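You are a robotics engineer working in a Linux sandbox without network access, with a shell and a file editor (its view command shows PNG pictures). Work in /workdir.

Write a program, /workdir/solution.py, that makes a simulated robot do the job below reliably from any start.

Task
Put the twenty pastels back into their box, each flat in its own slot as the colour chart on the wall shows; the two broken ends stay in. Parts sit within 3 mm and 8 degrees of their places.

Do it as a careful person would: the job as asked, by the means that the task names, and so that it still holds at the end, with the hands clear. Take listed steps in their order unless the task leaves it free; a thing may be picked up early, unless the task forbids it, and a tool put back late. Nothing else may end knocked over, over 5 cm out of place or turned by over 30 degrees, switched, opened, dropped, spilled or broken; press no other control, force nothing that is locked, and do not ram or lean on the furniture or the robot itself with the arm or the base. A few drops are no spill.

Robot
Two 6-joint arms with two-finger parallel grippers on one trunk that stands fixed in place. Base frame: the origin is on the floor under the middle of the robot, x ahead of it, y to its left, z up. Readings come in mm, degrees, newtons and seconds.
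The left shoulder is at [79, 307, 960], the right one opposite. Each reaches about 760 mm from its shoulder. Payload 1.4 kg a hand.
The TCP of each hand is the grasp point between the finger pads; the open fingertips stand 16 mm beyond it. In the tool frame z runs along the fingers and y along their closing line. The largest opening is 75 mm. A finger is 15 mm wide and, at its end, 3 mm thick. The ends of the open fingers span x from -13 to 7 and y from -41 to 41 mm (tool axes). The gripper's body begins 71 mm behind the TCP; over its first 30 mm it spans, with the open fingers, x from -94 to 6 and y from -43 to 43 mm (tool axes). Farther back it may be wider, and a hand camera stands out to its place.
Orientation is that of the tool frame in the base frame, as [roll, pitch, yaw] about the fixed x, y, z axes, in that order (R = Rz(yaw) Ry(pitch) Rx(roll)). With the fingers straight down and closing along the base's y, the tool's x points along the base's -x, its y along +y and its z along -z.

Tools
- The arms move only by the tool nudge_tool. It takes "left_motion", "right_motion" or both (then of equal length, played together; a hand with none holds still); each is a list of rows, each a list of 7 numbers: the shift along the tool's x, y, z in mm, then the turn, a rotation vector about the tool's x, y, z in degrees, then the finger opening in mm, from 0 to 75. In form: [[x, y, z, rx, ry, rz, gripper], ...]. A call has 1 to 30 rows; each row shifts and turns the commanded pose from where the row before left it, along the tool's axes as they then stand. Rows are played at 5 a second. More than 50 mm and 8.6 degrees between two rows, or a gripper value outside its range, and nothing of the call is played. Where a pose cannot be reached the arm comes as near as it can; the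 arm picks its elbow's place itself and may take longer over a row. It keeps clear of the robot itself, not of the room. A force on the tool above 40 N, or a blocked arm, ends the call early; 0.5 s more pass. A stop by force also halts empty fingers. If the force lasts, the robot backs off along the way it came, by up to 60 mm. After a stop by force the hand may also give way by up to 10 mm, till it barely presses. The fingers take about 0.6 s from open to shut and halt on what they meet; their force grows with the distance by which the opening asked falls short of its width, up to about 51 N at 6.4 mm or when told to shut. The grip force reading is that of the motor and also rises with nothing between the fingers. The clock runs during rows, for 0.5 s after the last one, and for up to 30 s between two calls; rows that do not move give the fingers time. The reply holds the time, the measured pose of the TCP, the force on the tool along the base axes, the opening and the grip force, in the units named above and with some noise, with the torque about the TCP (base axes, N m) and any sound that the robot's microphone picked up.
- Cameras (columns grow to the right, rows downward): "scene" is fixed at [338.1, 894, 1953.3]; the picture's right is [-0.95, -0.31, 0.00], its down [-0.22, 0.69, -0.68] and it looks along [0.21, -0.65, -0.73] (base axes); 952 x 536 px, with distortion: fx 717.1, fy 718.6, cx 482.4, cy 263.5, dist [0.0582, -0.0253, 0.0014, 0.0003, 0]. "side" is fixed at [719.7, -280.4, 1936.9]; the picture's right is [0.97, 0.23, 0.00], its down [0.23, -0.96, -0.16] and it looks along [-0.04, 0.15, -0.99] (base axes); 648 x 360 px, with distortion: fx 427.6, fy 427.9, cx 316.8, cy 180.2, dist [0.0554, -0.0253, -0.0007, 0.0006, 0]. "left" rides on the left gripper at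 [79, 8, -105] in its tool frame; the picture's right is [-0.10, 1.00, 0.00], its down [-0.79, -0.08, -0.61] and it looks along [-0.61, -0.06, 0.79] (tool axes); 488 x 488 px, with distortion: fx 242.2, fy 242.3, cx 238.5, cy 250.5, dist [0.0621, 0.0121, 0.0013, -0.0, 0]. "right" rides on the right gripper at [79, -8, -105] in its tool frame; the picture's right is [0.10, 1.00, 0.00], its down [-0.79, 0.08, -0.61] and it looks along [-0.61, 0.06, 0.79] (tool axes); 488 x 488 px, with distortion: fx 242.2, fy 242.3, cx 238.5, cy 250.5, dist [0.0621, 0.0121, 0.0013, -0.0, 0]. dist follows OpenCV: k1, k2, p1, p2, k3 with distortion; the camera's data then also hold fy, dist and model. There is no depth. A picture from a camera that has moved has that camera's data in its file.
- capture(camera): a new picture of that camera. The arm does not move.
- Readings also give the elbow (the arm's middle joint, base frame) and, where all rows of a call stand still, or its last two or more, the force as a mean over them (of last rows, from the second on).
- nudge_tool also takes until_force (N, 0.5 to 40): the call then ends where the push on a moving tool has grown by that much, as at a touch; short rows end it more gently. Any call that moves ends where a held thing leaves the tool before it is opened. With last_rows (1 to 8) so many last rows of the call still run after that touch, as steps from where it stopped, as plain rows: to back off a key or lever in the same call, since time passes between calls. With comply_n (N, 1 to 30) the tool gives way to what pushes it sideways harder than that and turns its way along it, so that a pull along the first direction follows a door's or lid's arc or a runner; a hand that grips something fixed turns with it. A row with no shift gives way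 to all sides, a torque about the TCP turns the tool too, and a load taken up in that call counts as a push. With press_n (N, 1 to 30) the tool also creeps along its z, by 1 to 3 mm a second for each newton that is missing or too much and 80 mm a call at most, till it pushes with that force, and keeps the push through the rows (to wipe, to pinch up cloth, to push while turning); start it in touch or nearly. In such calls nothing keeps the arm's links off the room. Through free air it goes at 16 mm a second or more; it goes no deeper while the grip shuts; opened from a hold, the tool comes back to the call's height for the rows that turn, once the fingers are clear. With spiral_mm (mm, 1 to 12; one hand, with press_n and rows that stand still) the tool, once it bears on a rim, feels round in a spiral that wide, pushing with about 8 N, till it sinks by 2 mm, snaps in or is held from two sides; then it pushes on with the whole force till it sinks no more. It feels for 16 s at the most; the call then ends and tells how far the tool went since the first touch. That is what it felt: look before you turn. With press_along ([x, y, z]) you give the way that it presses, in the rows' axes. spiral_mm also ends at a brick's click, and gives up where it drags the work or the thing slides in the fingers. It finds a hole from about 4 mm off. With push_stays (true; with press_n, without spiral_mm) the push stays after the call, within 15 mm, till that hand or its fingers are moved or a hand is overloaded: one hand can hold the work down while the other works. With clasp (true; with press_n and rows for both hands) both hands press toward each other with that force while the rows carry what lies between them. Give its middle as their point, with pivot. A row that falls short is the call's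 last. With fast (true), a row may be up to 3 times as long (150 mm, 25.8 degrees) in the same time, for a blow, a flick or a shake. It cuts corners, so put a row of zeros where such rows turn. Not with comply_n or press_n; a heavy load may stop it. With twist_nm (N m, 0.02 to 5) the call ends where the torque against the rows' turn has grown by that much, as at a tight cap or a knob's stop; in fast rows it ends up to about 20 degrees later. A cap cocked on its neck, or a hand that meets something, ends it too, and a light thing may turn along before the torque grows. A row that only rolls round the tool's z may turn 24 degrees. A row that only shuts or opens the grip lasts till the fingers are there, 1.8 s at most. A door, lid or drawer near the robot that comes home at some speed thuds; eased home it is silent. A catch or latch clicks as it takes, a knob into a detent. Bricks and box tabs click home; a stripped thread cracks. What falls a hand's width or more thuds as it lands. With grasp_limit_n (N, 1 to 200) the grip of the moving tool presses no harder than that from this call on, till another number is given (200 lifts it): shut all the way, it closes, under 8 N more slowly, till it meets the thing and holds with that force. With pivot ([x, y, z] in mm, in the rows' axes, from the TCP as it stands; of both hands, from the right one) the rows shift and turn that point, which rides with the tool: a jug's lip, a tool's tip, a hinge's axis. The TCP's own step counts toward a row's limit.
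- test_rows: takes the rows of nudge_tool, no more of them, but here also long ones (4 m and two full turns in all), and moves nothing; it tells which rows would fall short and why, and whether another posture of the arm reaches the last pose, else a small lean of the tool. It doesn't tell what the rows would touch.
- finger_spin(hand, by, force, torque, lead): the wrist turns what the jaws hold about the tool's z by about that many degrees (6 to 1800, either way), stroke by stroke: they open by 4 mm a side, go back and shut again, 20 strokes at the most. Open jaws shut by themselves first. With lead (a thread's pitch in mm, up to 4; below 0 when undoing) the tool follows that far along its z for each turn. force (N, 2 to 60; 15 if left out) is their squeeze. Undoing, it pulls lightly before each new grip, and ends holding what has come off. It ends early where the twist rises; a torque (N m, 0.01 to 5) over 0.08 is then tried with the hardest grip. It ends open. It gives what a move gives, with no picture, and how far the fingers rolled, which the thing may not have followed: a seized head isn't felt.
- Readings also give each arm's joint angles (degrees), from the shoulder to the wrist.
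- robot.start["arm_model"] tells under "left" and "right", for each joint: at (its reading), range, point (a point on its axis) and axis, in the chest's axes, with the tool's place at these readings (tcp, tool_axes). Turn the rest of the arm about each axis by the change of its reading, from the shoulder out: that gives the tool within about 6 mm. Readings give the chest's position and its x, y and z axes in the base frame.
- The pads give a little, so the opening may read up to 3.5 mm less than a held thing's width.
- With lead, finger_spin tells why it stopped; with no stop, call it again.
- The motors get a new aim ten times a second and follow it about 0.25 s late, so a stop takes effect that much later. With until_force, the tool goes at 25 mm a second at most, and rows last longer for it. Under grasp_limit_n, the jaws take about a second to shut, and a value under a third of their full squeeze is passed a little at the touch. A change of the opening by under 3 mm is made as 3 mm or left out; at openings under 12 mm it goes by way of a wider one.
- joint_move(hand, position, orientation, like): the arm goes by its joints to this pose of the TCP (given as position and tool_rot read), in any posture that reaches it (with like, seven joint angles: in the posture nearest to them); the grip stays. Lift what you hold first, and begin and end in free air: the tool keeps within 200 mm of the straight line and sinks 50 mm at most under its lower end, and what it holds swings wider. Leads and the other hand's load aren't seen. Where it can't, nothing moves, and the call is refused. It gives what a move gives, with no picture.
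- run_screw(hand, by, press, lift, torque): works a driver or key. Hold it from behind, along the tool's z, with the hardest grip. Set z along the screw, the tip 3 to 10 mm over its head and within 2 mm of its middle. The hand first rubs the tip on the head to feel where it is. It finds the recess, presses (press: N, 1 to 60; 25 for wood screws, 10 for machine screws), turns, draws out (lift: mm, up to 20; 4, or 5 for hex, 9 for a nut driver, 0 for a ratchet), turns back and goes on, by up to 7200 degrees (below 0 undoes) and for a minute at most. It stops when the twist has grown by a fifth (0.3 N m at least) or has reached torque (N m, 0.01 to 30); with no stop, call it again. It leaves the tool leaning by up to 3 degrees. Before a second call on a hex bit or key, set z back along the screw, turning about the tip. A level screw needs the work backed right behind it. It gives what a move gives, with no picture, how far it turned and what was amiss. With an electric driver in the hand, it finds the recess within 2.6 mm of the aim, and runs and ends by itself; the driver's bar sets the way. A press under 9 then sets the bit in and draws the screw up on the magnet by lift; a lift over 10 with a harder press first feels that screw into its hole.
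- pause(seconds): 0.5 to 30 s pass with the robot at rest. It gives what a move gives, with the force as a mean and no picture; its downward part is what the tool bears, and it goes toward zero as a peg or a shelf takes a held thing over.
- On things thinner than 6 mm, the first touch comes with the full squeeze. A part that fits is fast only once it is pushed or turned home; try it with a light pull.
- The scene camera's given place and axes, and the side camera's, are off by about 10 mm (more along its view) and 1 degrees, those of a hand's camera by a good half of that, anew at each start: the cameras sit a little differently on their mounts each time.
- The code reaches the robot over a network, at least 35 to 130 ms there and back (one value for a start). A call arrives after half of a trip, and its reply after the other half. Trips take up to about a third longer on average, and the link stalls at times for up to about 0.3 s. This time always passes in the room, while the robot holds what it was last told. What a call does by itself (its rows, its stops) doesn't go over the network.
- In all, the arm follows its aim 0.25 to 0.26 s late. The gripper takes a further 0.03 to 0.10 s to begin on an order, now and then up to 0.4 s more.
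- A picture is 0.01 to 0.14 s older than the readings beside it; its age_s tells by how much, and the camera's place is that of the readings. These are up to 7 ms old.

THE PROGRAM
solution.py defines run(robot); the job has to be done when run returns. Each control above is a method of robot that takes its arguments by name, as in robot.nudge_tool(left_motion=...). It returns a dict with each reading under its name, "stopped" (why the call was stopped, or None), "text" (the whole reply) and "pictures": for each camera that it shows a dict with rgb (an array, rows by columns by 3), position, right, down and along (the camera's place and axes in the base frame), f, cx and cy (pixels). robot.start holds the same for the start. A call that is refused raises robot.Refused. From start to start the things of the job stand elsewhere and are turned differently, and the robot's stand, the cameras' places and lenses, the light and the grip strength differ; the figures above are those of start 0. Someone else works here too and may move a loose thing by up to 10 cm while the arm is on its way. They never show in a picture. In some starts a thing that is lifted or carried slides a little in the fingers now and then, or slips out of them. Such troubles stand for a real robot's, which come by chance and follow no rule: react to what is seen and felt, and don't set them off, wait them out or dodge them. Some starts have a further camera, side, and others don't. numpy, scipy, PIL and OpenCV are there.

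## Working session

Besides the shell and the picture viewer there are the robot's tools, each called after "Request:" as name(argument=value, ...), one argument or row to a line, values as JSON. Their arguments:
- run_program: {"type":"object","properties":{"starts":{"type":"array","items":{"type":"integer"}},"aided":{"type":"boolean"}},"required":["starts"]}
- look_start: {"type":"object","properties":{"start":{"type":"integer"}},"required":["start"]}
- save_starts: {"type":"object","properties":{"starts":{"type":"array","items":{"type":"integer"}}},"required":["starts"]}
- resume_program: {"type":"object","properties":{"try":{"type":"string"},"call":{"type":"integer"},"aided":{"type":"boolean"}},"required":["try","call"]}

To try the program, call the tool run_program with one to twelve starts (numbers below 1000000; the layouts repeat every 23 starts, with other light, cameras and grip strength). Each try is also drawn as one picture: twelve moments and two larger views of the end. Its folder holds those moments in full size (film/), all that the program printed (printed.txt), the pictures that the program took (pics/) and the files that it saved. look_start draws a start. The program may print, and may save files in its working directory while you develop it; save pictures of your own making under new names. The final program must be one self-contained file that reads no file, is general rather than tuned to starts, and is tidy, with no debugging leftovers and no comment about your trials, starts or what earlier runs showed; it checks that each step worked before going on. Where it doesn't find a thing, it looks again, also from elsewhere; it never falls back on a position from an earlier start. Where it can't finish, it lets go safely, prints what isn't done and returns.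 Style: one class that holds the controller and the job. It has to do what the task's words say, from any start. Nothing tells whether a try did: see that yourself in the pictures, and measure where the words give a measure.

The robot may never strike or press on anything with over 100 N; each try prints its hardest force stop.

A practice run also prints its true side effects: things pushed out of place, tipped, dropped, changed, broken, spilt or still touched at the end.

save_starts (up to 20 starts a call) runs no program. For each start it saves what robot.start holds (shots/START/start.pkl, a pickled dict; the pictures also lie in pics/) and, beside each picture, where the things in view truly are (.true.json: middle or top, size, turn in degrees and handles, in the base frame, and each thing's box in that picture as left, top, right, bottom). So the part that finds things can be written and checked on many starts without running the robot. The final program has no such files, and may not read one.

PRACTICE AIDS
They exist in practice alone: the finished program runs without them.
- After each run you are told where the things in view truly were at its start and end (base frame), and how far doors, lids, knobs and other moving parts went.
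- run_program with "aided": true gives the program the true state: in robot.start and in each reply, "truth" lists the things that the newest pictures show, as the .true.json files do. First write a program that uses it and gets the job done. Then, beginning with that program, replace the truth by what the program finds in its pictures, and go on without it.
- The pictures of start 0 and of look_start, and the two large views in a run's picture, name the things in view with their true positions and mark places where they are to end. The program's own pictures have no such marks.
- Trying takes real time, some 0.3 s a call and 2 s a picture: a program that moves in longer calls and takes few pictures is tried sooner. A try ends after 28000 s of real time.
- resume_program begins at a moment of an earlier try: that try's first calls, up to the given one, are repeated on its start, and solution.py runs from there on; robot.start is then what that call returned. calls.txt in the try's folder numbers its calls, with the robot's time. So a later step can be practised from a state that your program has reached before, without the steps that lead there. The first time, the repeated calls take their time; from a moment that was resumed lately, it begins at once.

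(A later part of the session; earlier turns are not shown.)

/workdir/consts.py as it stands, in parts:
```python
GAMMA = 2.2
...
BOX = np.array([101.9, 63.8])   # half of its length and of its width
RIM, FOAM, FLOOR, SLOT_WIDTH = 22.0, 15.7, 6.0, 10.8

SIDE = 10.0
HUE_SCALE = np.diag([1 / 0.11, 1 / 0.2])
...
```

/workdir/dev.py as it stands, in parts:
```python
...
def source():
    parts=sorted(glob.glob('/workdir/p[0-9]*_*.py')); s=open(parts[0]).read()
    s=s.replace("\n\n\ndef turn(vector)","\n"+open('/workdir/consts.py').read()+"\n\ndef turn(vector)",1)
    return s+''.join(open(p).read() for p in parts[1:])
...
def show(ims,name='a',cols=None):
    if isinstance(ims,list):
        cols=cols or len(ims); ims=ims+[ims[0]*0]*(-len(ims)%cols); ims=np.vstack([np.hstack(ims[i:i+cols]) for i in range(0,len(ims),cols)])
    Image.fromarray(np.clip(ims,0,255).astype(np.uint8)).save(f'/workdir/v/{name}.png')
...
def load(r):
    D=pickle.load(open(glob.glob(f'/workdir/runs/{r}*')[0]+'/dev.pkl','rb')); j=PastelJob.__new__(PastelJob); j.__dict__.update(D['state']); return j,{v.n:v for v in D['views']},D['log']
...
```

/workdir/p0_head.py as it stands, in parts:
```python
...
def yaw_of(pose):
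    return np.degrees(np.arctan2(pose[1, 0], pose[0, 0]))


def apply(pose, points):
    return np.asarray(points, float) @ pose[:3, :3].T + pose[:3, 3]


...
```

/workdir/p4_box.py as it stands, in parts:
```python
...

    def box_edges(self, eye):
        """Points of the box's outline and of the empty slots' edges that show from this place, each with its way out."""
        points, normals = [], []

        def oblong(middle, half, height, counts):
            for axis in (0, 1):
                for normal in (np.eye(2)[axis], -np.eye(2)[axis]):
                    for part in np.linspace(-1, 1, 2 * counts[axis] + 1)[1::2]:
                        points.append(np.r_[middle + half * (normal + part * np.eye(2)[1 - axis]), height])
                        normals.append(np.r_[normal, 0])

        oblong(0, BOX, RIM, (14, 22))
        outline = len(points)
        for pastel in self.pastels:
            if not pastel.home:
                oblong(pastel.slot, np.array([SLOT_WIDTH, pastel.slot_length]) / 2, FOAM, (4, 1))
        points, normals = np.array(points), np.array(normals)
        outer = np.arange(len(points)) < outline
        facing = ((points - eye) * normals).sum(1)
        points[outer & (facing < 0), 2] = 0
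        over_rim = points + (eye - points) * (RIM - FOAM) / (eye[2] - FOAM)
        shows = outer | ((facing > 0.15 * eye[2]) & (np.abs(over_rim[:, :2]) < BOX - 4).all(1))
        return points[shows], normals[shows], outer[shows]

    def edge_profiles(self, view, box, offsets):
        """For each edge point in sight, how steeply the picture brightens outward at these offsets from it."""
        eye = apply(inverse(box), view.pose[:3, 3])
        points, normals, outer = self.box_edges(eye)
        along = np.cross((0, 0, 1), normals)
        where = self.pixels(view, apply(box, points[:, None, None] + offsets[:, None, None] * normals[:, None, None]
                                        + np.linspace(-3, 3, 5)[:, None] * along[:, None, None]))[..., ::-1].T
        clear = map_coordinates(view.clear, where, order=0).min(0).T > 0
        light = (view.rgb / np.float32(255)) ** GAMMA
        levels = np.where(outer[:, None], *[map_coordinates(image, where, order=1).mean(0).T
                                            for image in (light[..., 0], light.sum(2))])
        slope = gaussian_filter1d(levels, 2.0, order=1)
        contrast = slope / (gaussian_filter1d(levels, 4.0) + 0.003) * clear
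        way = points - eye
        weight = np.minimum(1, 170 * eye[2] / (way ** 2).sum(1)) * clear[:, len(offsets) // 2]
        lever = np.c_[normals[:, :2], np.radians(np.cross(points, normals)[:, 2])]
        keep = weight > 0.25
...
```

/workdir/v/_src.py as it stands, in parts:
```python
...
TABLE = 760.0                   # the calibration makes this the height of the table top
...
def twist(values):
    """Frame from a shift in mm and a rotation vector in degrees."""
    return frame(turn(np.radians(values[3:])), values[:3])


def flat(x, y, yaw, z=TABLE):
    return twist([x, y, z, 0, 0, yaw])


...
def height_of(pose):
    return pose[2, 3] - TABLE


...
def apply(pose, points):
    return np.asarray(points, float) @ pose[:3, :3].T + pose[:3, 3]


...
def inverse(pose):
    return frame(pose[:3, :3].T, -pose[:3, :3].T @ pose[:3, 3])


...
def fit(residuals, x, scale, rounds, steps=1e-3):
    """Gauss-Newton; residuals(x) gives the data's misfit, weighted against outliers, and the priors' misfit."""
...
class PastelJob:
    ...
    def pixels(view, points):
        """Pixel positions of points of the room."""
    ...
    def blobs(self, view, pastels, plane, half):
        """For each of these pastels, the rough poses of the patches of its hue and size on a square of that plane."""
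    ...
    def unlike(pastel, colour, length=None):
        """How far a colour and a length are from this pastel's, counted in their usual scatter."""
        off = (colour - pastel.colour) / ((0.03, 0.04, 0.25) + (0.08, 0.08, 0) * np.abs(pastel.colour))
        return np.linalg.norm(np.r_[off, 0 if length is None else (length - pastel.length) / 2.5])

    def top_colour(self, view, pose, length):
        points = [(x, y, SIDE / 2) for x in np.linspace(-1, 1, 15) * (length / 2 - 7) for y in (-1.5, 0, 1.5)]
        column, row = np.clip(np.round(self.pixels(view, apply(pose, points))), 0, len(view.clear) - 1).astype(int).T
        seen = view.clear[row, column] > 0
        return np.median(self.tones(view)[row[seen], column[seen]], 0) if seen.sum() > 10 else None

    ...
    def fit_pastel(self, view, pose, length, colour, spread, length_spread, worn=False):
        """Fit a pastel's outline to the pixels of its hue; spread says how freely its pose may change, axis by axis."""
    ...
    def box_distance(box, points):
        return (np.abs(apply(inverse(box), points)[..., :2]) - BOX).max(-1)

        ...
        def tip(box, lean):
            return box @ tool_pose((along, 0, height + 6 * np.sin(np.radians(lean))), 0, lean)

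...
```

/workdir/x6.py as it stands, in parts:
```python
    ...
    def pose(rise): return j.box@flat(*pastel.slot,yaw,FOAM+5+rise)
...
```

View /workdir/v/a.png

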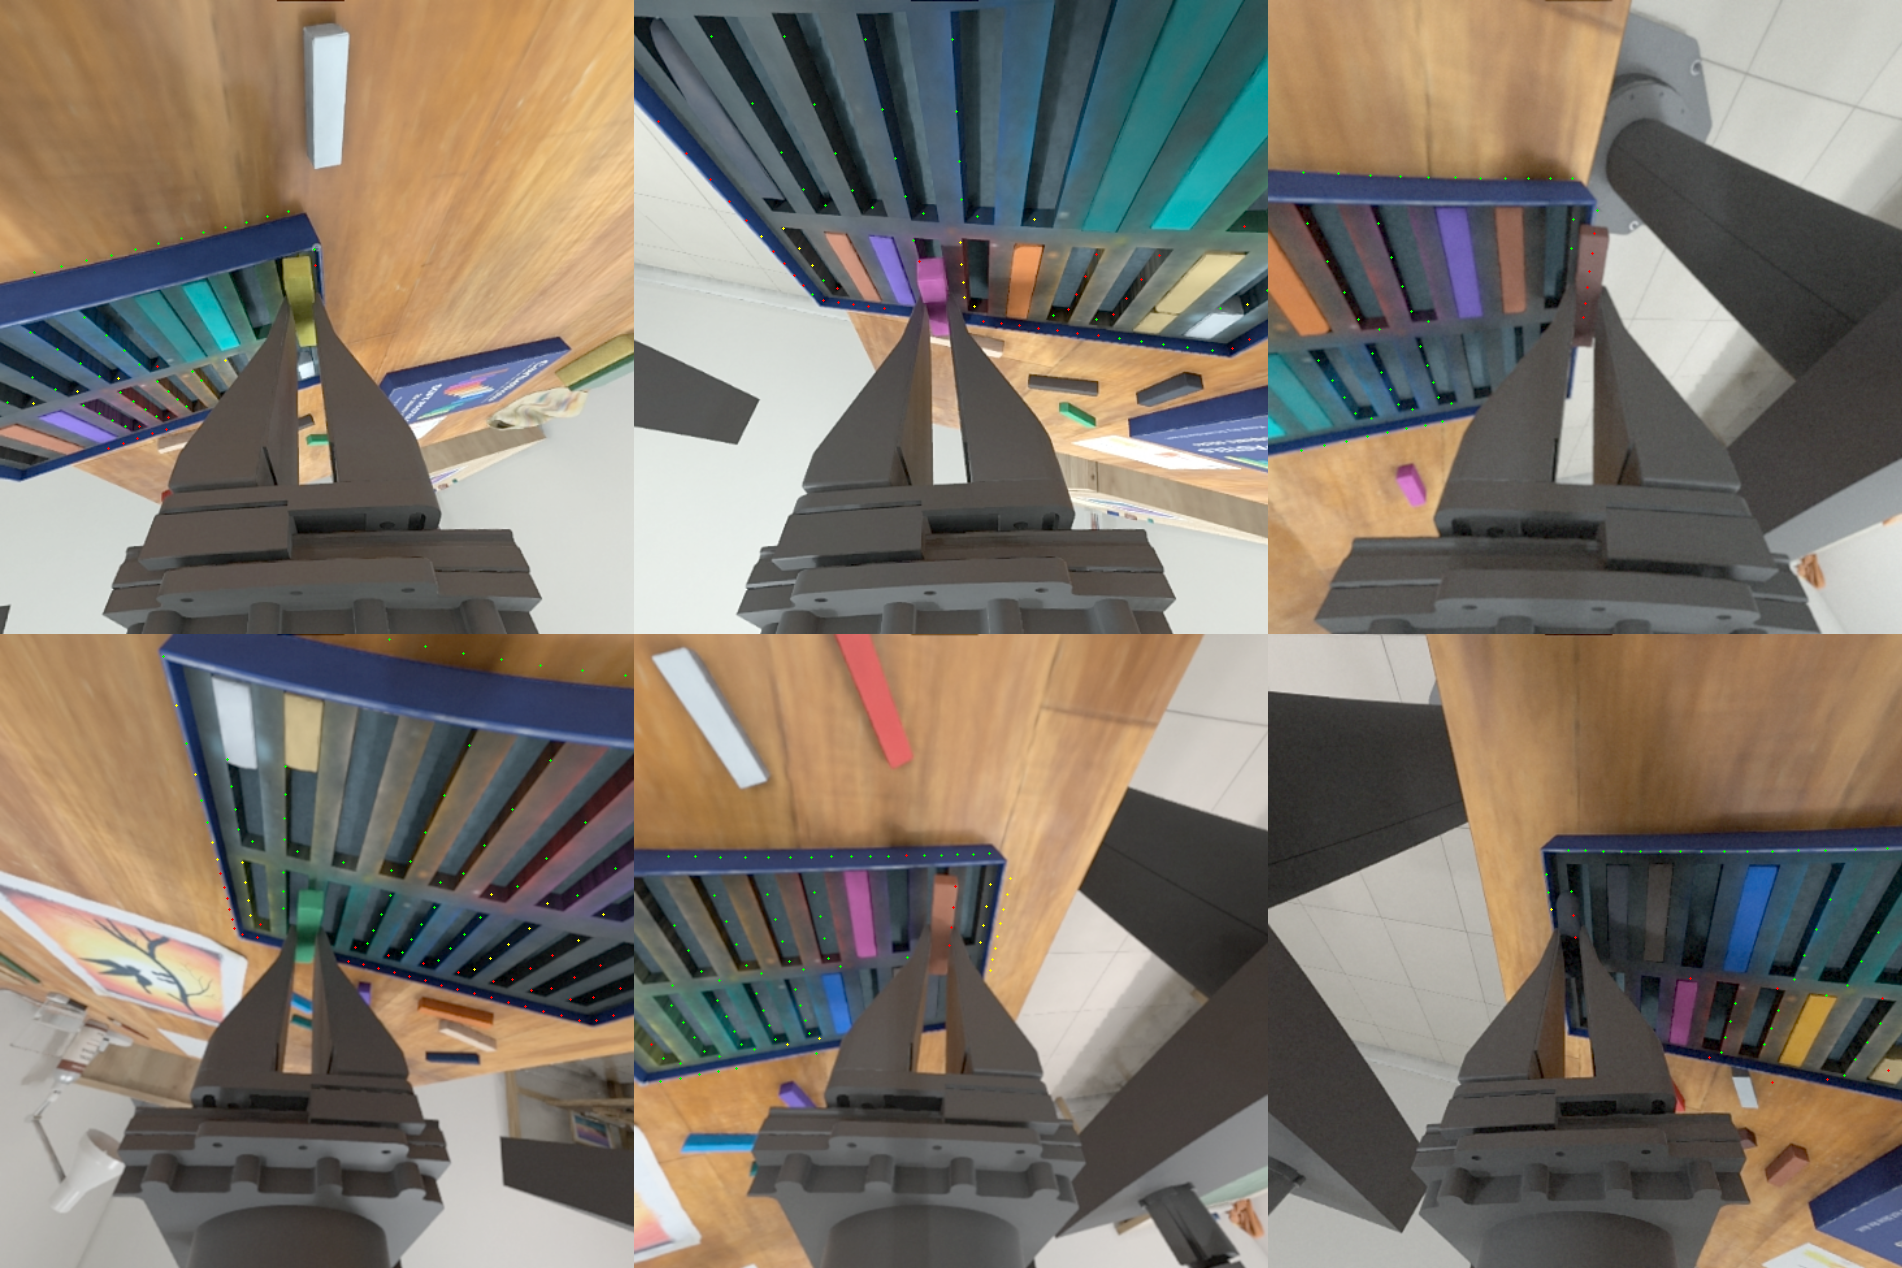

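```bash
cd /workdir && cat > t61.py <<'E'
from dev import *
import collections
S=collections.defaultdict(set)
for run in ['015_start112','015_start113','015_start114','015_start115','015_start117']:
    j,V,L=load(run)
    for v in V.values():
        for t in v.truth or []: S[t['name']].add(tuple(t.get('size',())))
for k,v in S.items(): print(k,list(v)[:4])
print(t)
E
python3 t61.py; cat p2_calib.py | sed -n 1,70p
```

```text
black pastel [(46.0, 10.0, 10.0)]
dark grey pastel [(53.0, 10.0, 10.0)]
umber pastel [(53.0, 10.0, 10.0)]
navy blue pastel [(54.0, 10.0, 10.0)]
royal blue pastel [(53.0, 10.0, 10.0)]
sky blue pastel [(54.0, 10.0, 10.0)]
dark green pastel [(55.0, 10.0, 10.0)]
teal pastel [(52.0, 10.0, 10.0)]
light green pastel [(53.0, 10.0, 10.0)]
yellow pastel [(54.0, 10.0, 10.0)]
dark brown pastel [(51.0, 10.0, 10.0)]
sienna pastel [(51.0, 10.0, 10.0)]
violet pastel [(51.0, 10.0, 10.0)]
magenta pastel [(51.0, 10.0, 10.0)]
red pastel [(53.0, 10.0, 10.0)]
dark orange pastel [(52.0, 10.0, 10.0)]
{'name': 'dark orange pastel', 'centre': [465.0, -46.0, 771.0], 'size': [52.0, 10.0, 10.0], 'yaw': -76.0, 'tilt': 0, 'foot_top_z': [766.0, 776.0]}
    # ------------------------------------------------------------------ camera geometry

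    @staticmethod
    def pixels(view, points):
        """Pixel positions of points of the room."""
        local = (np.asarray(points, float) - view.pose[:3, 3]) @ view.pose[:3, :3]
        n = np.clip(local[..., :2] / np.maximum(local[..., 2:], 1.0), -3, 3)
        k1, k2, p1, p2, _ = view.arm.dist
        x, y = n[..., 0], n[..., 1]
        r2 = x * x + y * y
        gain = 1 + k1 * np.minimum(r2, 2.5) + k2 * np.minimum(r2, 2.5) ** 2
        bent = np.stack([x * gain + 2 * p1 * x * y + p2 * (r2 + 2 * x * x),
                         y * gain + 2 * p2 * x * y + p1 * (r2 + 2 * y * y)], -1)
        return bent * view.arm.focal + view.arm.centre

    @staticmethod
    def rays(arm, pixels):
        """Directions, in the camera's axes, of the rays through these pixels."""
        bent = (np.asarray(pixels, float).reshape(-1, 1, 2) - arm.centre) / arm.focal
        n = cv2.undistortPoints(bent, np.eye(3), arm.dist)[:, 0]
        return np.c_[n, np.ones(len(n))]

    @staticmethod
    def hits(pose, rays, height):
        """Where rays from a camera at this pose meet the level plane of that height."""
        way = rays @ pose[:3, :3].T
        return pose[:3, 3] + way * ((height - pose[2, 3]) / np.minimum(way[:, 2], -1e-3))[:, None]

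    def plan_view(self, view, image, plane, size, step):
        """The image laid on a plane: rows along its x, columns along its y, and which of its pixels are in sight."""
        a, b = [np.arange(-half, half + step / 2, step) for half in size]
        grid = apply(plane, np.stack(np.broadcast_arrays(a[:, None], b[None, :], 0.0), -1))
        where = self.pixels(view, grid).astype(np.float32)
        return (cv2.remap(image, where, None, cv2.INTER_CUBIC), cv2.remap(view.clear, where, None, cv2.INTER_NEAREST) > 0,
                grid)

    # ------------------------------------------------------------------ calibration

    def wood_features(self, view):
        """Marks in the table's grain: their rays, rough places and descriptors."""
        step, half = 0.8, 280
        plane = flat(*view.pose[:2, 3], 0)
        image, clear, _ = self.plan_view(view, view.rgb, plane, (half, half), step)
        image = image.astype(np.float32)
        wood = (clear & (image[..., 0] > 1.4 * image[..., 2]) & (image[..., 0] > 55)).astype(np.float32)
        level = np.log(image[..., :2].sum(2) + 10) * wood
        fine, broad = [cv2.GaussianBlur(level, (0, 0), s) / (cv2.GaussianBlur(wood, (0, 0), s) + 1e-3) for s in (0.9, 8)]
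        grain = np.clip(128 + 900 * (fine - broad) * wood, 0, 255).astype(np.uint8)
        marks, descriptors = cv2.SIFT_create(1500, contrastThreshold=0.02, edgeThreshold=15).detectAndCompute(
            grain, cv2.erode(wood.astype(np.uint8), np.ones((11, 11))))
        if len(marks) < 20:
            return None
        places = apply(plane, [((m.pt[1] - 0.25) * step - half, (m.pt[0] - 0.25) * step - half, 0) for m in marks])
        return Record(rays=apply(inverse(view.pose), places), places=places[:, :2], descriptors=descriptors)

    @staticmethod
    def match_features(a, b, gate):
        near = ((a.places[:, None] - b.places[None]) ** 2).sum(2) < gate ** 2
        found = cv2.BFMatcher().knnMatch(a.descriptors, b.descriptors, 2, near.astype(np.uint8))
        pairs = np.array([(m[0].queryIdx, m[0].trainIdx) for m in found
                          if len(m) == 2 and m[0].distance < 0.8 * m[1].distance])
        if len(pairs) < 12:
            return None
        mapping, good = cv2.findHomography(a.places[pairs[:, 0]], b.places[pairs[:, 1]], cv2.RANSAC, 1.5)
        if mapping is None or good.sum() < 10:
            return None
        pairs = pairs[good[:, 0] > 0]
        return pairs[np.linspace(0, len(pairs) - 1, min(len(pairs), 60)).astype(int)]

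    def align_views(self, views):
```

```bash
cd /workdir && ls shots | head -30 | tr '\n' ' '; f=$(ls shots/*/pics/*side*.true.json | head -1); echo $f; python3 -c "
import json,sys
d=json.load(open('$f')); print(type(d), len(d)); print(json.dumps(d)[:900])"; ls start0/pics; python3 -c "
from PIL import Image
for n in ('side','scene'): print(Image.open(f'start0/pics/000_{n}.png').size)"
```

```text
0 1 10 11 12 13 14 15 16 17 18 19 2 20 21 22 3 4 5 6 7 8 9 shots/0/pics/000_side.true.json
<class 'dict'> 2
{"time_s": 0.0, "things": [{"name": "black pastel", "centre": [522.0, 9.0, 765.0], "size": [46.0, 10.0, 10.0], "yaw": 21.0, "tilt": 0, "foot_top_z": [760.0, 770.0], "box": [268, 122, 284, 128]}, {"name": "dark grey pastel", "centre": [420.0, 116.0, 765.0], "size": [53.0, 10.0, 10.0], "yaw": 177.0, "tilt": 0, "foot_top_z": [760.0, 770.0], "box": [241, 76, 260, 86]}, {"name": "umber pastel", "centre": [564.0, 161.0, 765.0], "size": [53.0, 10.0, 10.0], "yaw": 155.0, "tilt": 0, "foot_top_z": [760.0, 770.0], "box": [295, 70, 312, 85]}, {"name": "navy blue pastel", "centre": [545.0, 62.0, 765.0], "size": [54.0, 10.0, 10.0], "yaw": -149.0, "tilt": 0, "foot_top_z": [760.0, 770.0], "box": [279, 104, 298, 113]}, {"name": "royal blue pastel", "centre": [451.0, -322.0, 765.0], "size": [53.0, 10.0, 10.0], "yaw": 9.0, "tilt": 0, "foot_top_z": [760.0, 770.0], "box": [210, 231, 230, 237]}, {"name": "sky
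000_left.json
000_left.png
000_right.json
000_right.png
000_scene.json
000_scene.png
000_side.json
000_side.png
(648, 360)
(952, 536)
```

View /workdir/start0/pics/000_scene.png

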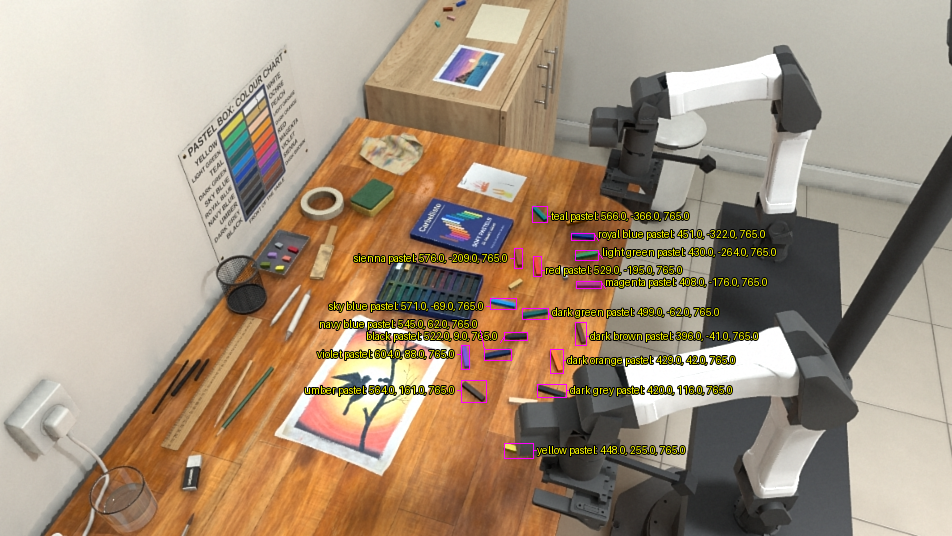

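```bash
cd /workdir && cp p4_box.py old/p4_box_c6.py && python3 - <<'E'
s=open('p4_box.py').read()
i=s.index('    def box_edges')
s=s[:i]+'''    def box_edges(self, eye):
        """Points of the box's outline and of the slots' edges that show from this place, each with its way to the light."""
        def oblong(middle, half, height, counts):
            return [(*(middle + half * (normal + part * np.eye(2)[1 - axis])), height, *normal, 0)
                    for axis in (0, 1) for normal in (np.eye(2)[axis], -np.eye(2)[axis])
                    for part in np.linspace(-1, 1, 2 * counts[axis] + 1)[1::2]]

        outline = oblong(0, BOX, RIM, (14, 22))
        empty = [edge for pastel in self.pastels if not pastel.home
                 for edge in oblong(pastel.slot, np.array([SLOT_WIDTH, pastel.slot_length]) / 2, FOAM, (4, 1))]
        filled = [edge for pastel in self.pastels if pastel.home and pastel.colour[2] > -0.4
                  for edge in oblong(pastel.slot, np.array([SIDE, pastel.size]) / 2, FOAM, (3, 1))]
        points, normals = np.split(np.array(outline + empty + filled), 2, axis=1)
        outer, bright = np.arange(len(points)) < len(outline), np.arange(len(points)) >= len(outline + empty)
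        facing = ((points - eye) * normals).sum(1)
        points[outer & (facing < 0), 2] = 0
        normals[bright] *= -1
        over_rim = points + (eye - points) * (RIM - FOAM) / (eye[2] - FOAM)
        shows = outer | ((bright | (facing > 0.15 * eye[2])) & (np.abs(over_rim[:, :2]) < BOX - 4).all(1))
        return points[shows], normals[shows], outer[shows]

    def edge_profiles(self, view, box, offsets):
        """For each edge point in sight, how steeply the picture brightens at these offsets from it."""
        eye = apply(inverse(box), view.pose[:3, 3])
        points, normals, outer = self.box_edges(eye)
        along = np.cross((0, 0, 1), normals)
        where = self.pixels(view, apply(box, points[:, None, None] + offsets[:, None, None] * normals[:, None, None]
                                        + np.linspace(-3, 3, 5)[:, None] * along[:, None, None]))[..., ::-1].T
        clear = map_coordinates(view.clear, where, order=0).min(0).T > 0
        light = (view.rgb / np.float32(255)) ** GAMMA
        levels = np.where(outer[:, None], *[map_coordinates(image, where, order=1).mean(0).T
                                            for image in (light[..., 0], light.sum(2))])
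        slope = gaussian_filter1d(levels, 2.0, order=1)
        contrast = slope / (gaussian_filter1d(levels, 4.0) + 0.003) * clear
        way = points - eye
        weight = np.minimum(1, 170 * eye[2] / (way ** 2).sum(1)) * clear[:, len(offsets) // 2]
        push = np.c_[normals[:, :2], -(way * normals).sum(1) / way[:, 2]]
        lever = np.c_[push, np.radians(np.cross(points, push))]
        keep = weight > 0.25
        return [part[keep] for part in (slope, contrast, weight, lever, outer, points, normals)]

    def fit_box(self, views, box, reach=12):
        """The box's pose from its edges, looked for this far around the given one; None where they don't fit."""
        step = 0.25
        offsets = np.arange(-reach - 10, reach + 10.1, step)
        _, contrast, weight, lever, outer = map(np.concatenate, list(zip(*[self.edge_profiles(v, box, offsets) for v in views]))[:5])
        if outer.sum() < 10:
            return None
        shifts = np.arange(-reach, reach + 0.1, 1.0)
        tries = np.stack(np.meshgrid(shifts, shifts, shifts[::2] / 3), -1).reshape(-1, 3)
        gain = maximum_filter1d(np.clip(contrast, 0, np.where(outer, 0.3, 0.1)[:, None]), 5) * weight[:, None]
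        index = np.clip(np.round((tries @ lever[:, [0, 1, 5]].T - offsets[0]) / step), 0, len(offsets) - 1).astype(int)
        box = box @ flat(*tries[gain[np.arange(len(gain)), index].sum(1).argmax()], 0)
        moved = np.zeros(6)
        for half in (3.5, 2.5, 1.5, 1.5):
            offsets = np.arange(-half - 2, half + 2.1, step)
            slope, contrast, weight, lever, outer, points, normals = map(np.concatenate, zip(*[self.edge_profiles(v, box, offsets) for v in views]))
            peak = 8 + slope[:, 8:-8].argmax(1)
            good = (peak > 8) & (peak < len(offsets) - 9) & (contrast[np.arange(len(peak)), peak] > np.where(outer, 0.1, 0.03))
            if good.sum() < 15:
                return None
            change = fit(lambda x: ((lever @ x - offsets[peak])[good] * weight[good], (moved + x) / BOX_SPREAD), np.zeros(6), 0.1 + 0.15 * half, 4)
            box, moved = box @ twist(change), moved + change
        agree = good & (np.abs(lever @ change - offsets[peak]) < 1)
        self.dbg = Record(points=points, normals=normals, outer=outer, good=good, off=offsets[peak] - lever @ change, weight=weight, agree=agree, moved=moved, lever=lever)
        return box if agree[outer].mean() > 0.4 and agree.mean() > 0.5 and np.abs(lever[agree, :2]).sum(0).min() >= 4 else None
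'''
open('p4_box.py','w').write(s)
s=open('consts.py').read()
s=s.replace("SIDE = 10.0","BOX_SPREAD = np.array([8, 8, 2, 1, 1, 8])\n\nSIDE = 10.0")
open('consts.py','w').write(s)
E
cat > t62.py <<'E'
from dev import *
for run in sys.argv[1:]:
    j,V,L=load(run); R=[]; bad=[]
    for n,v in V.items():
        if v.box is None or n<160 or j.box_distance(v.box,v.tip[:3,3])>5 or height_of(v.tip)>70: continue
        for p,h in zip(j.pastels,v.homes): p.home=h
        b=j.fit_box([v],v.box,6); d=j.dbg
        if b is None: bad.append((n,round(d.agree[d.outer].mean(),2),round(d.agree.mean(),2))); continue
        t=apply(inverse(b),v.tip[:3,3]); 
        R.append([n,v.arm.side,v.tip[2,3]-TABLE-t[2],*d.moved[3:5],d.agree.mean(),d.agree[d.outer].mean(),np.median(np.abs(d.off[d.good]))])
    R=np.array(R); print(run,len(R),bad); print(' mean',R.mean(0)[1:],'\n sd  ',R.std(0)[1:],'\n min ',R.min(0)[1:],'\n max ',R.max(0)[1:])
E
python3 t62.py 015_start112 015_start113 015_start114 015_start115 015_start116 015_start117
```

```text
015_start112 52 [(390, np.float64(0.57), np.float64(0.5)), (415, np.float64(0.66), np.float64(0.46)), (425, np.float64(0.58), np.float64(0.45)), (732, np.float64(0.97), np.float64(0.49)), (735, np.float64(1.0), np.float64(0.45)), (745, np.float64(0.94), np.float64(0.45)), (764, np.float64(0.47), np.float64(0.42))]
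 mean [ -0.50   0.16  -0.16   0.09   0.91   0.92   0.09] 
 sd   [  0.87   1.08   0.20   0.17   0.07   0.08   0.09] 
 min  [ -1.00  -2.56  -0.50  -0.28   0.68   0.56   0.01] 
 max  [  1.00   2.31   0.21   0.47   0.99   1.00   0.24]
015_start113 59 [(408, np.float64(0.0), np.float64(0.29))]
 mean [ -0.86   0.14  -0.03   0.06   0.94   0.92   0.02] 
 sd   [  0.50   0.44   0.12   0.08   0.03   0.08   0.03] 
 min  [ -1.00  -1.02  -0.33  -0.11   0.85   0.68   0.00] 
 max  [  1.00   0.95   0.26   0.27   0.99   1.00   0.23]
015_start114 66 []
 mean [  0.39   0.03  -0.05   0.04   0.89   0.87   0.13] 
 sd   [  0.92   0.37   0.13   0.14   0.05   0.08   0.10] 
 min  [ -1.00  -0.81  -0.43  -0.26   0.76   0.71   0.01] 
 max  [  1.00   0.70   0.31   0.30   0.98   1.00   0.27]
015_start115 30 []
 mean [ -1.00   0.06  -0.06  -0.02   0.93   0.92   0.09] 
 sd   [  0.00   0.43   0.10   0.15   0.04   0.06   0.09] 
 min  [ -1.00  -0.79  -0.29  -0.38   0.83   0.78   0.00] 
 max  [ -1.00   0.95   0.11   0.19   1.00   1.00   0.25]
015_start116 6 []
 mean [ -1.00  -0.16   0.04   0.19   0.97   0.94   0.01] 
 sd   [  0.00   0.15   0.01   0.02   0.01   0.02   0.00] 
 min  [ -1.00  -0.36   0.02   0.15   0.97   0.93   0.01] 
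 max  [ -1.00   0.04   0.06   0.21   0.99   0.98   0.02]
015_start117 52 [(401, np.float64(0.47), np.float64(0.44)), (408, np.float64(0.38), np.float64(0.4)), (432, np.float64(0.6), np.float64(0.48)), (521, np.float64(0.37), np.float64(0.37))]
 mean [ -0.08   0.96  -0.03   0.05   0.91   0.91   0.15] 
 sd   [  1.00   0.67   0.23   0.14   0.09   0.10   0.10] 
 min  [ -1.00  -1.41  -0.79  -0.33   0.51   0.59   0.01] 
 max  [  1.00   2.53   0.55   0.34   1.00   1.00   0.27]
```

```bash
cd /workdir && cat > t63.py <<'E'
from dev import *
ims=[]; cur=None
for a in sys.argv[1:]:
    run,n=a.split(':')
    if run!=cur: j,V,L=load(run); cur=run
    v=V[int(n)]
    for p,h in zip(j.pastels,v.homes): p.home=h
    b=j.fit_box([v],v.box,6); d=j.dbg
    b2=j.fit_box([v],v.box,14); d2=j.dbg
    print(a,b is not None,d.agree.mean(),d.moved,b2 is not None and (apply(inverse(v.box),b2[:3,3]),d2.agree.mean()))
    im=cv2.resize(bright(v.rgb),None,fx=1.1,fy=1.1)[:380]
    for p,a,g in zip(j.pixels(v,apply(v.box if b is None else b,d.points)),d.agree,d.good): cv2.circle(im,tuple(np.int32(p*1.1)),1,(0,255,0) if a else (255,255,0) if g else (255,0,0),-1)
    ims.append(im)
show(ims,cols=3)
E
python3 t63.py 015_start112:390 015_start112:415 015_start112:732 015_start117:401 015_start117:408 015_start117:521
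```

```text
015_start112:390 False 0.49572649572649574 [  0.37   0.60  -0.60   0.52  -0.22  -0.39] (array([ 16.42,   5.90,   0.21]), np.float64(0.8727272727272727))
015_start112:415 False 0.45985401459854014 [ -0.49   0.99   0.87  -0.23  -0.01   0.12] (array([ 14.66,   4.88,   1.01]), np.float64(0.8943661971830986))
015_start112:732 False 0.4897959183673469 [  0.29   1.00   0.47  -0.11   0.25  -0.37] (array([  9.69,   7.65,   1.31]), np.float64(0.7946428571428571))
015_start117:401 False 0.43609022556390975 [ -0.84   2.11   1.80   0.12  -0.01   0.16] (array([ 14.57,   3.16,   3.71]), np.float64(0.9504132231404959))
015_start117:408 False 0.39552238805970147 [ -0.95   1.45   1.47   0.08  -0.11   0.06] (array([ 11.53,   2.66,   3.58]), np.float64(0.943089430894309))
015_start117:521 False 0.3652173913043478 [  0.12  -0.60   0.04   0.04  -0.66   0.46] (array([-13.81,   0.28,   0.34]), np.float64(0.8869565217391304))
```

View /workdir/v/a.png

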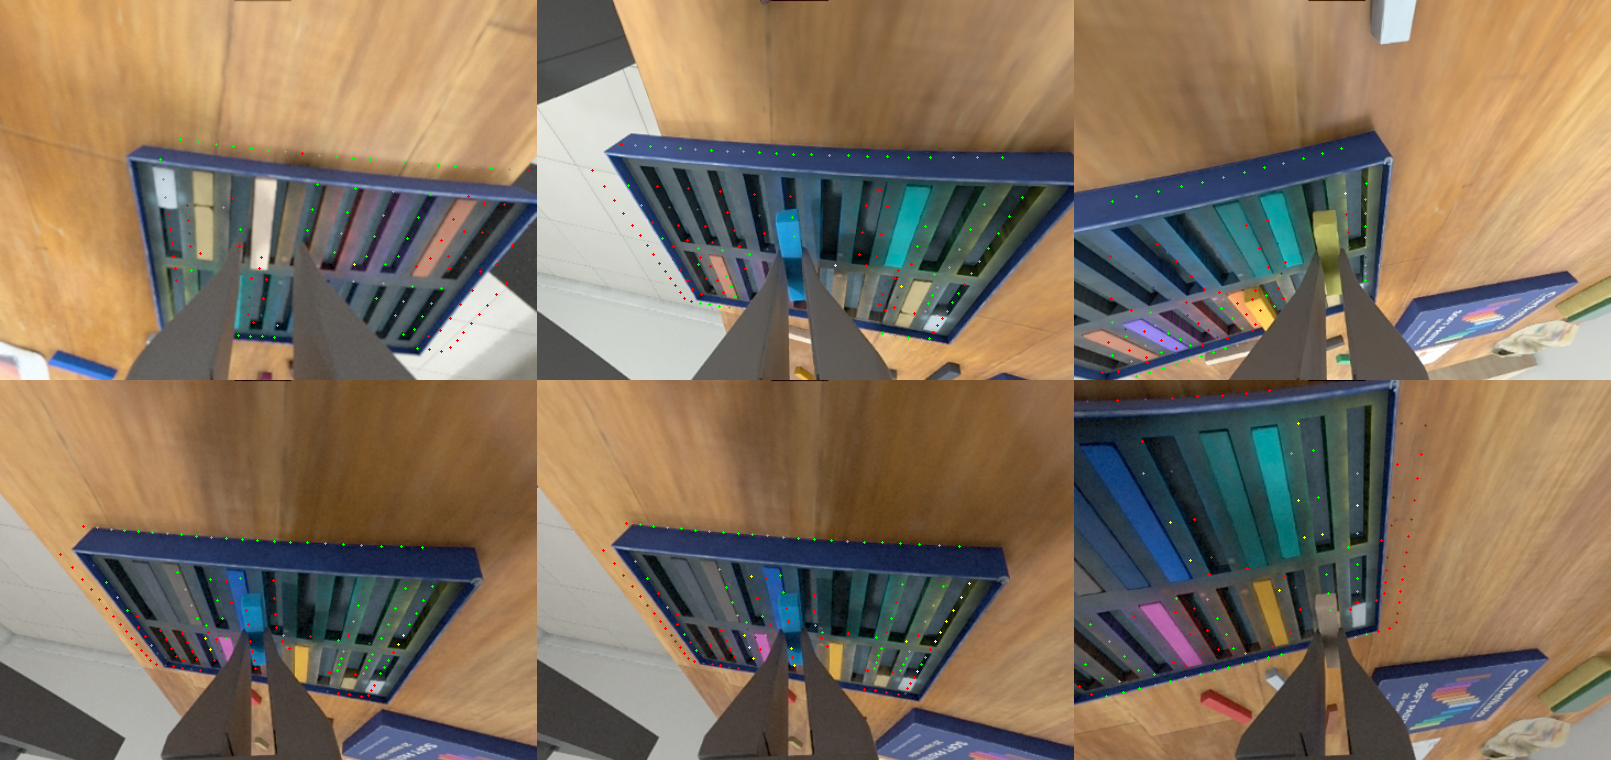

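```bash
cd /workdir && python3 - <<'E'
s=open('p4_box.py').read()
s=s.replace("def fit_box(self, views, box, reach=12):","def fit_box(self, views, box):")
s=s.replace('''"""The box's pose from its edges, looked for this far around the given one; None where they don't fit."""
        step = 0.25
        offsets = np.arange(-reach - 10, reach + 10.1, step)''','''"""The box's pose from its edges, looked for around the given one; None where they don't fit."""
        box, step, reach = level(box), 0.25, 21
        offsets = np.arange(-reach - 10, reach + 10.1, step)''')
s=s.replace("agree[outer].mean() > 0.4 and agree.mean() > 0.5","agree[outer].mean() > 0.45 and agree.mean() > 0.6")
open('p4_box.py','w').write(s)
s=open('p0_head.py').read()
s=s.replace('''def apply(pose''','''def level(pose):
    return flat(*pose[:2, 3], yaw_of(pose))


def apply(pose''')
open('p0_head.py','w').write(s)
E
grep -n "level" p*.py | cut -c1-120
cat > t62.py <<'E'
from dev import *
import re
for run in sys.argv[1:]:
    j,V,L=load(run); R=[]; bad=[]; Z={}; t0=time.time()
    for n,v in V.items():
        if v.box is None or n<160 or j.box_distance(v.box,v.tip[:3,3])>5 or height_of(v.tip)>70: continue
        for p,h in zip(j.pastels,v.homes): p.home=h
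        b=j.fit_box([v],v.box); d=j.dbg
        if b is None: bad.append((n,float(round(d.agree[d.outer].mean(),2)),float(round(d.agree.mean(),2)))); continue
        t=apply(inverse(b),v.tip[:3,3]); Z[n]=v.tip[2,3]-TABLE-t[2]
        R.append([n,Z[n],*apply(inverse(v.box),b[:3,3])[:2],d.agree.mean(),d.agree[d.outer].mean()])
    R=np.array(R); print(run,len(R),bad,(time.time()-t0)/len(R)); print(' min ',R.min(0)[1:],' max ',R.max(0)[1:])
    P=[]
    for l in open(glob.glob(f'runs/{run}*')[0]+'/printed.txt'):
        m=re.match(r'\[(\d+) .*PAT \D+ ([\d.]+)',l)
        if m and float(m[2])<18: P.append((float(m[2]),Z[max(k for k in Z if k<int(m[1]))]))
    P=np.array(P); print(' pat',P[:,0],'\n z  ',P[:,1])
E
python3 t62.py 015_start112 015_start113 015_start114 015_start117
```

```text
p0_head.py:52:def level(pose):
p2_calib.py:25:        """Where rays from a camera at this pose meet the level plane of that height."""
p2_calib.py:46:        level = np.log(image[..., :2].sum(2) + 10) * wood
p2_calib.py:47:        fine, broad = [cv2.GaussianBlur(level, (0, 0), s) / (cv2.GaussianBlur(wood, (0, 0), s) + 1e-3) fo
p2_calib.py:131:        level = np.mean([(view.rgb[..., 0] / 255.0) ** GAMMA for view in views], 0).astype(np.float32)
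p2_calib.py:132:        level = cv2.GaussianBlur(level, (0, 0), 0.7)
p2_calib.py:133:        seen = level > 0.3 * np.median(level[:180])
p2_calib.py:141:            patch = cv2.resize(level[row - 6:row + 7, column - 8:column + 9], None, fx=10, fy=10,
p3_pastel.py:6:        level = np.log(cv2.GaussianBlur(view.rgb.astype(np.float32), (0, 0), 0.7) + 6)
p3_pastel.py:7:        return np.dstack([level[..., 0] - level[..., 1], level[..., 1] - level[..., 2], level.mean(2)])
p4_box.py:4:        """Tones of all views laid on one level plane, as a weighted mean, with each cell's place."""
p4_box.py:57:        levels = np.where(outer[:, None], *[map_coordinates(image, where, order=1).mean(0).T
p4_box.py:59:        slope = gaussian_filter1d(levels, 2.0, order=1)
p4_box.py:60:        contrast = slope / (gaussian_filter1d(levels, 4.0) + 0.003) * clear
p4_box.py:70:        box, step, reach = level(box), 0.25, 21
p6_plan.py:133:        level = Record(arm=grasp.arm, turn=grasp.turn, lean=grasp.lean, roll=0)
p6_plan.py:138:                    if self.grasp_ease(pose, level) > 2:
p7_act.py:35:        level = inverse(self.grasp_pose(origin, Record(turn=grasp.turn, lean=grasp.lean, roll=0))) @ origin
p7_act.py:37:        arm.held = Record(pastel=pastel, grasp=grasp, origin=origin, pose=frame(level[:3, :3], middle))
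015_start112 59 [] 0.14315334012952902
 min  [ -2.57  -5.12 -12.73   0.76   0.70]  max  [  2.28  16.43   7.63   0.99   1.00]
 pat [ 14.34  13.90  13.71  15.21  15.57  15.24  15.02  17.44  14.70] 
 z   [ -0.68  -1.03  -0.99   0.66   0.54   0.99   0.48  -0.92   1.74]
015_start113 60 [] 0.13918836116790773
 min  [ -1.02  -9.27  -6.41   0.85   0.70]  max  [  0.96  19.27  15.44   0.99   1.00]
 pat [ 14.56  14.43  14.25  14.44  14.81  14.39  14.59  17.27] 
 z   [ -0.31   0.43   0.00  -0.62   0.44  -0.35   0.09  -0.23]
015_start114 66 [] 0.15102739767594772
 min  [ -0.86  -5.27  -5.10   0.77   0.71]  max  [  0.72   3.56   4.59   0.97   1.00]
 pat [ 14.70  15.17  13.82  14.70  15.31  14.23  14.52  14.87  15.01  14.93  14.40  14.80  14.34  13.90] 
 z   [ -0.44   0.15  -0.16  -0.25   0.25   0.34   0.33   0.62  -0.86  -0.74   0.16  -0.27   0.27   0.33]
015_start117 56 [] 0.13833402310098922
 min  [ -1.33 -15.16 -12.99   0.74   0.72]  max  [  4.86  14.58  11.49   1.00   1.00]
 pat [ 14.94  14.86  15.18  15.12  14.89  14.54  15.17  16.58  14.44  14.97  15.37] 
 z   [  0.96   0.84   1.73   1.86   0.38  -1.33   0.89   2.59  -0.02   0.23   1.64]
```

```bash
cd /workdir && sed -i 's/^def level(pose)/def flattened(pose)/' p0_head.py && sed -i 's/= level(box)/= flattened(box)/' p4_box.py && sed -i 's/BOX_SPREAD = .*/BOX_SPREAD = np.array([8, 8, 1.2, 0.6, 0.6, 8])/' consts.py
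for r in 112 113 114 115 116 117; do echo == $r; grep -E "is not where it was|nowhere|do not get down|missed|no way" runs/015_start$r/printed.txt | grep -v "box is" | cut -c1-90; done
```

```text
== 112
[369 673s] MISHAP the dark grey pastel is not where it was
[562 1027s] MISHAP the white pastel is not where it was
== 113
[140 242s] MISHAP the navy blue pastel is not where it was
[143 246s] MISHAP the navy blue pastel is not where it was
[146 250s] MISHAP the navy blue pastel is not where it was
[149 254s] MISHAP the navy blue pastel is not where it was
== 114
== 115
[375 675s] MISHAP the dark brown pastel is not where it was
[413 755s] MISHAP the fingers have missed the dark brown pastel
[428 778s] MISHAP the dark brown pastel is not where it was
[534 949s] MISHAP the dark brown pastel is nowhere to be seen
[640 1121s] MISHAP the dark brown pastel is nowhere to be seen
[746 1294s] MISHAP the dark brown pastel is nowhere to be seen
== 116
[135 240s] MISHAP the fingers have missed the teal pastel
[181 340s] MISHAP the teal pastel is not where it was
[199 379s] MISHAP the teal pastel is not where it was
[217 418s] MISHAP the teal pastel is not where it was
[329 583s] MISHAP the teal pastel is nowhere to be seen
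[423 719s] MISHAP the teal pastel is nowhere to be seen
[517 853s] MISHAP the teal pastel is nowhere to be seen
[611 988s] MISHAP the teal pastel is nowhere to be seen
[705 1124s] MISHAP the teal pastel is nowhere to be seen
[799 1257s] MISHAP the teal pastel is nowhere to be seen
== 117
```

```bash
cd /workdir && cat > t64.py <<'E'
from dev import *
ims=[]; cur=None
for a in sys.argv[1:]:
    run,n,name=a.split(':'); name=name.replace('_',' ')
    if run!=cur: j,V,L=load(run); cur=run
    v=V[int(n)]; p=[p for p in j.pastels if p.name==name][0]
    for q,h in zip(j.pastels,v.homes): q.home=h
    tr=[t for t in v.truth or [] if t['name'].startswith(name)]
    print(a,'tip',v.tip[:3,3],tr and (tr[0]['centre'],tr[0]['yaw']))
    im=bright(v.rgb,.8).copy()
    for _,pose in j.blobs(v,[p],flat(*v.tip[:2,3],0,765),70):
        c=j.top_colour(v,pose,p.length); s=c is not None and j.fit_pastel(v,pose,p.length,c,(5,5,0,0,0,8),3)
        print('  blob',pose[:2,3],c,p.colour,s and (s.misfit,s.length,j.unlike(p,c,s.length)))
        if s: outline(im,j,v,s.pose,s.length)
    ims.append(im[:380])
show(ims,cols=3)
E
python3 t64.py 015_start113:140:navy_blue 015_start112:369:dark_grey 015_start112:562:white
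```

```text
015_start113:140:navy_blue tip [500.78 -78.83 788.63] ([507.0, -83.0, 765.0], 176.0)
  blob [522.06 -82.13] [ -0.87  -1.06  -0.86] [ -0.84  -1.04  -0.52] (np.float64(0.014087663495228222), np.float64(52.3252915032483), np.float64(1.5066452857804142))
015_start112:369:dark_grey tip [581.23 -161.27 786.58] ([588.0, -164.0, 765.0], 90.0)
  blob [533.15 -183.88] [ -0.37  -0.53  -0.54] [ -0.52  -0.69  -0.59] (np.float64(0.034068278404529195), np.float64(51.7235096043009), np.float64(2.6248717414692084))
  blob [595.38 -148.75] [ -0.53  -0.69  -0.63] [ -0.52  -0.69  -0.59] (np.float64(0.007495466844874394), np.float64(54.168431365954206), np.float64(1.2776659986782146))
015_start112:562:white tip [536.33 112.75 795.76] []
  blob [536.83  94.70] [ -0.50  -0.60   0.88] [ -0.49  -0.60   0.70] (np.float64(0.0496509106786761), np.float64(33.79256351556037), np.float64(0.7198751388063409))
```

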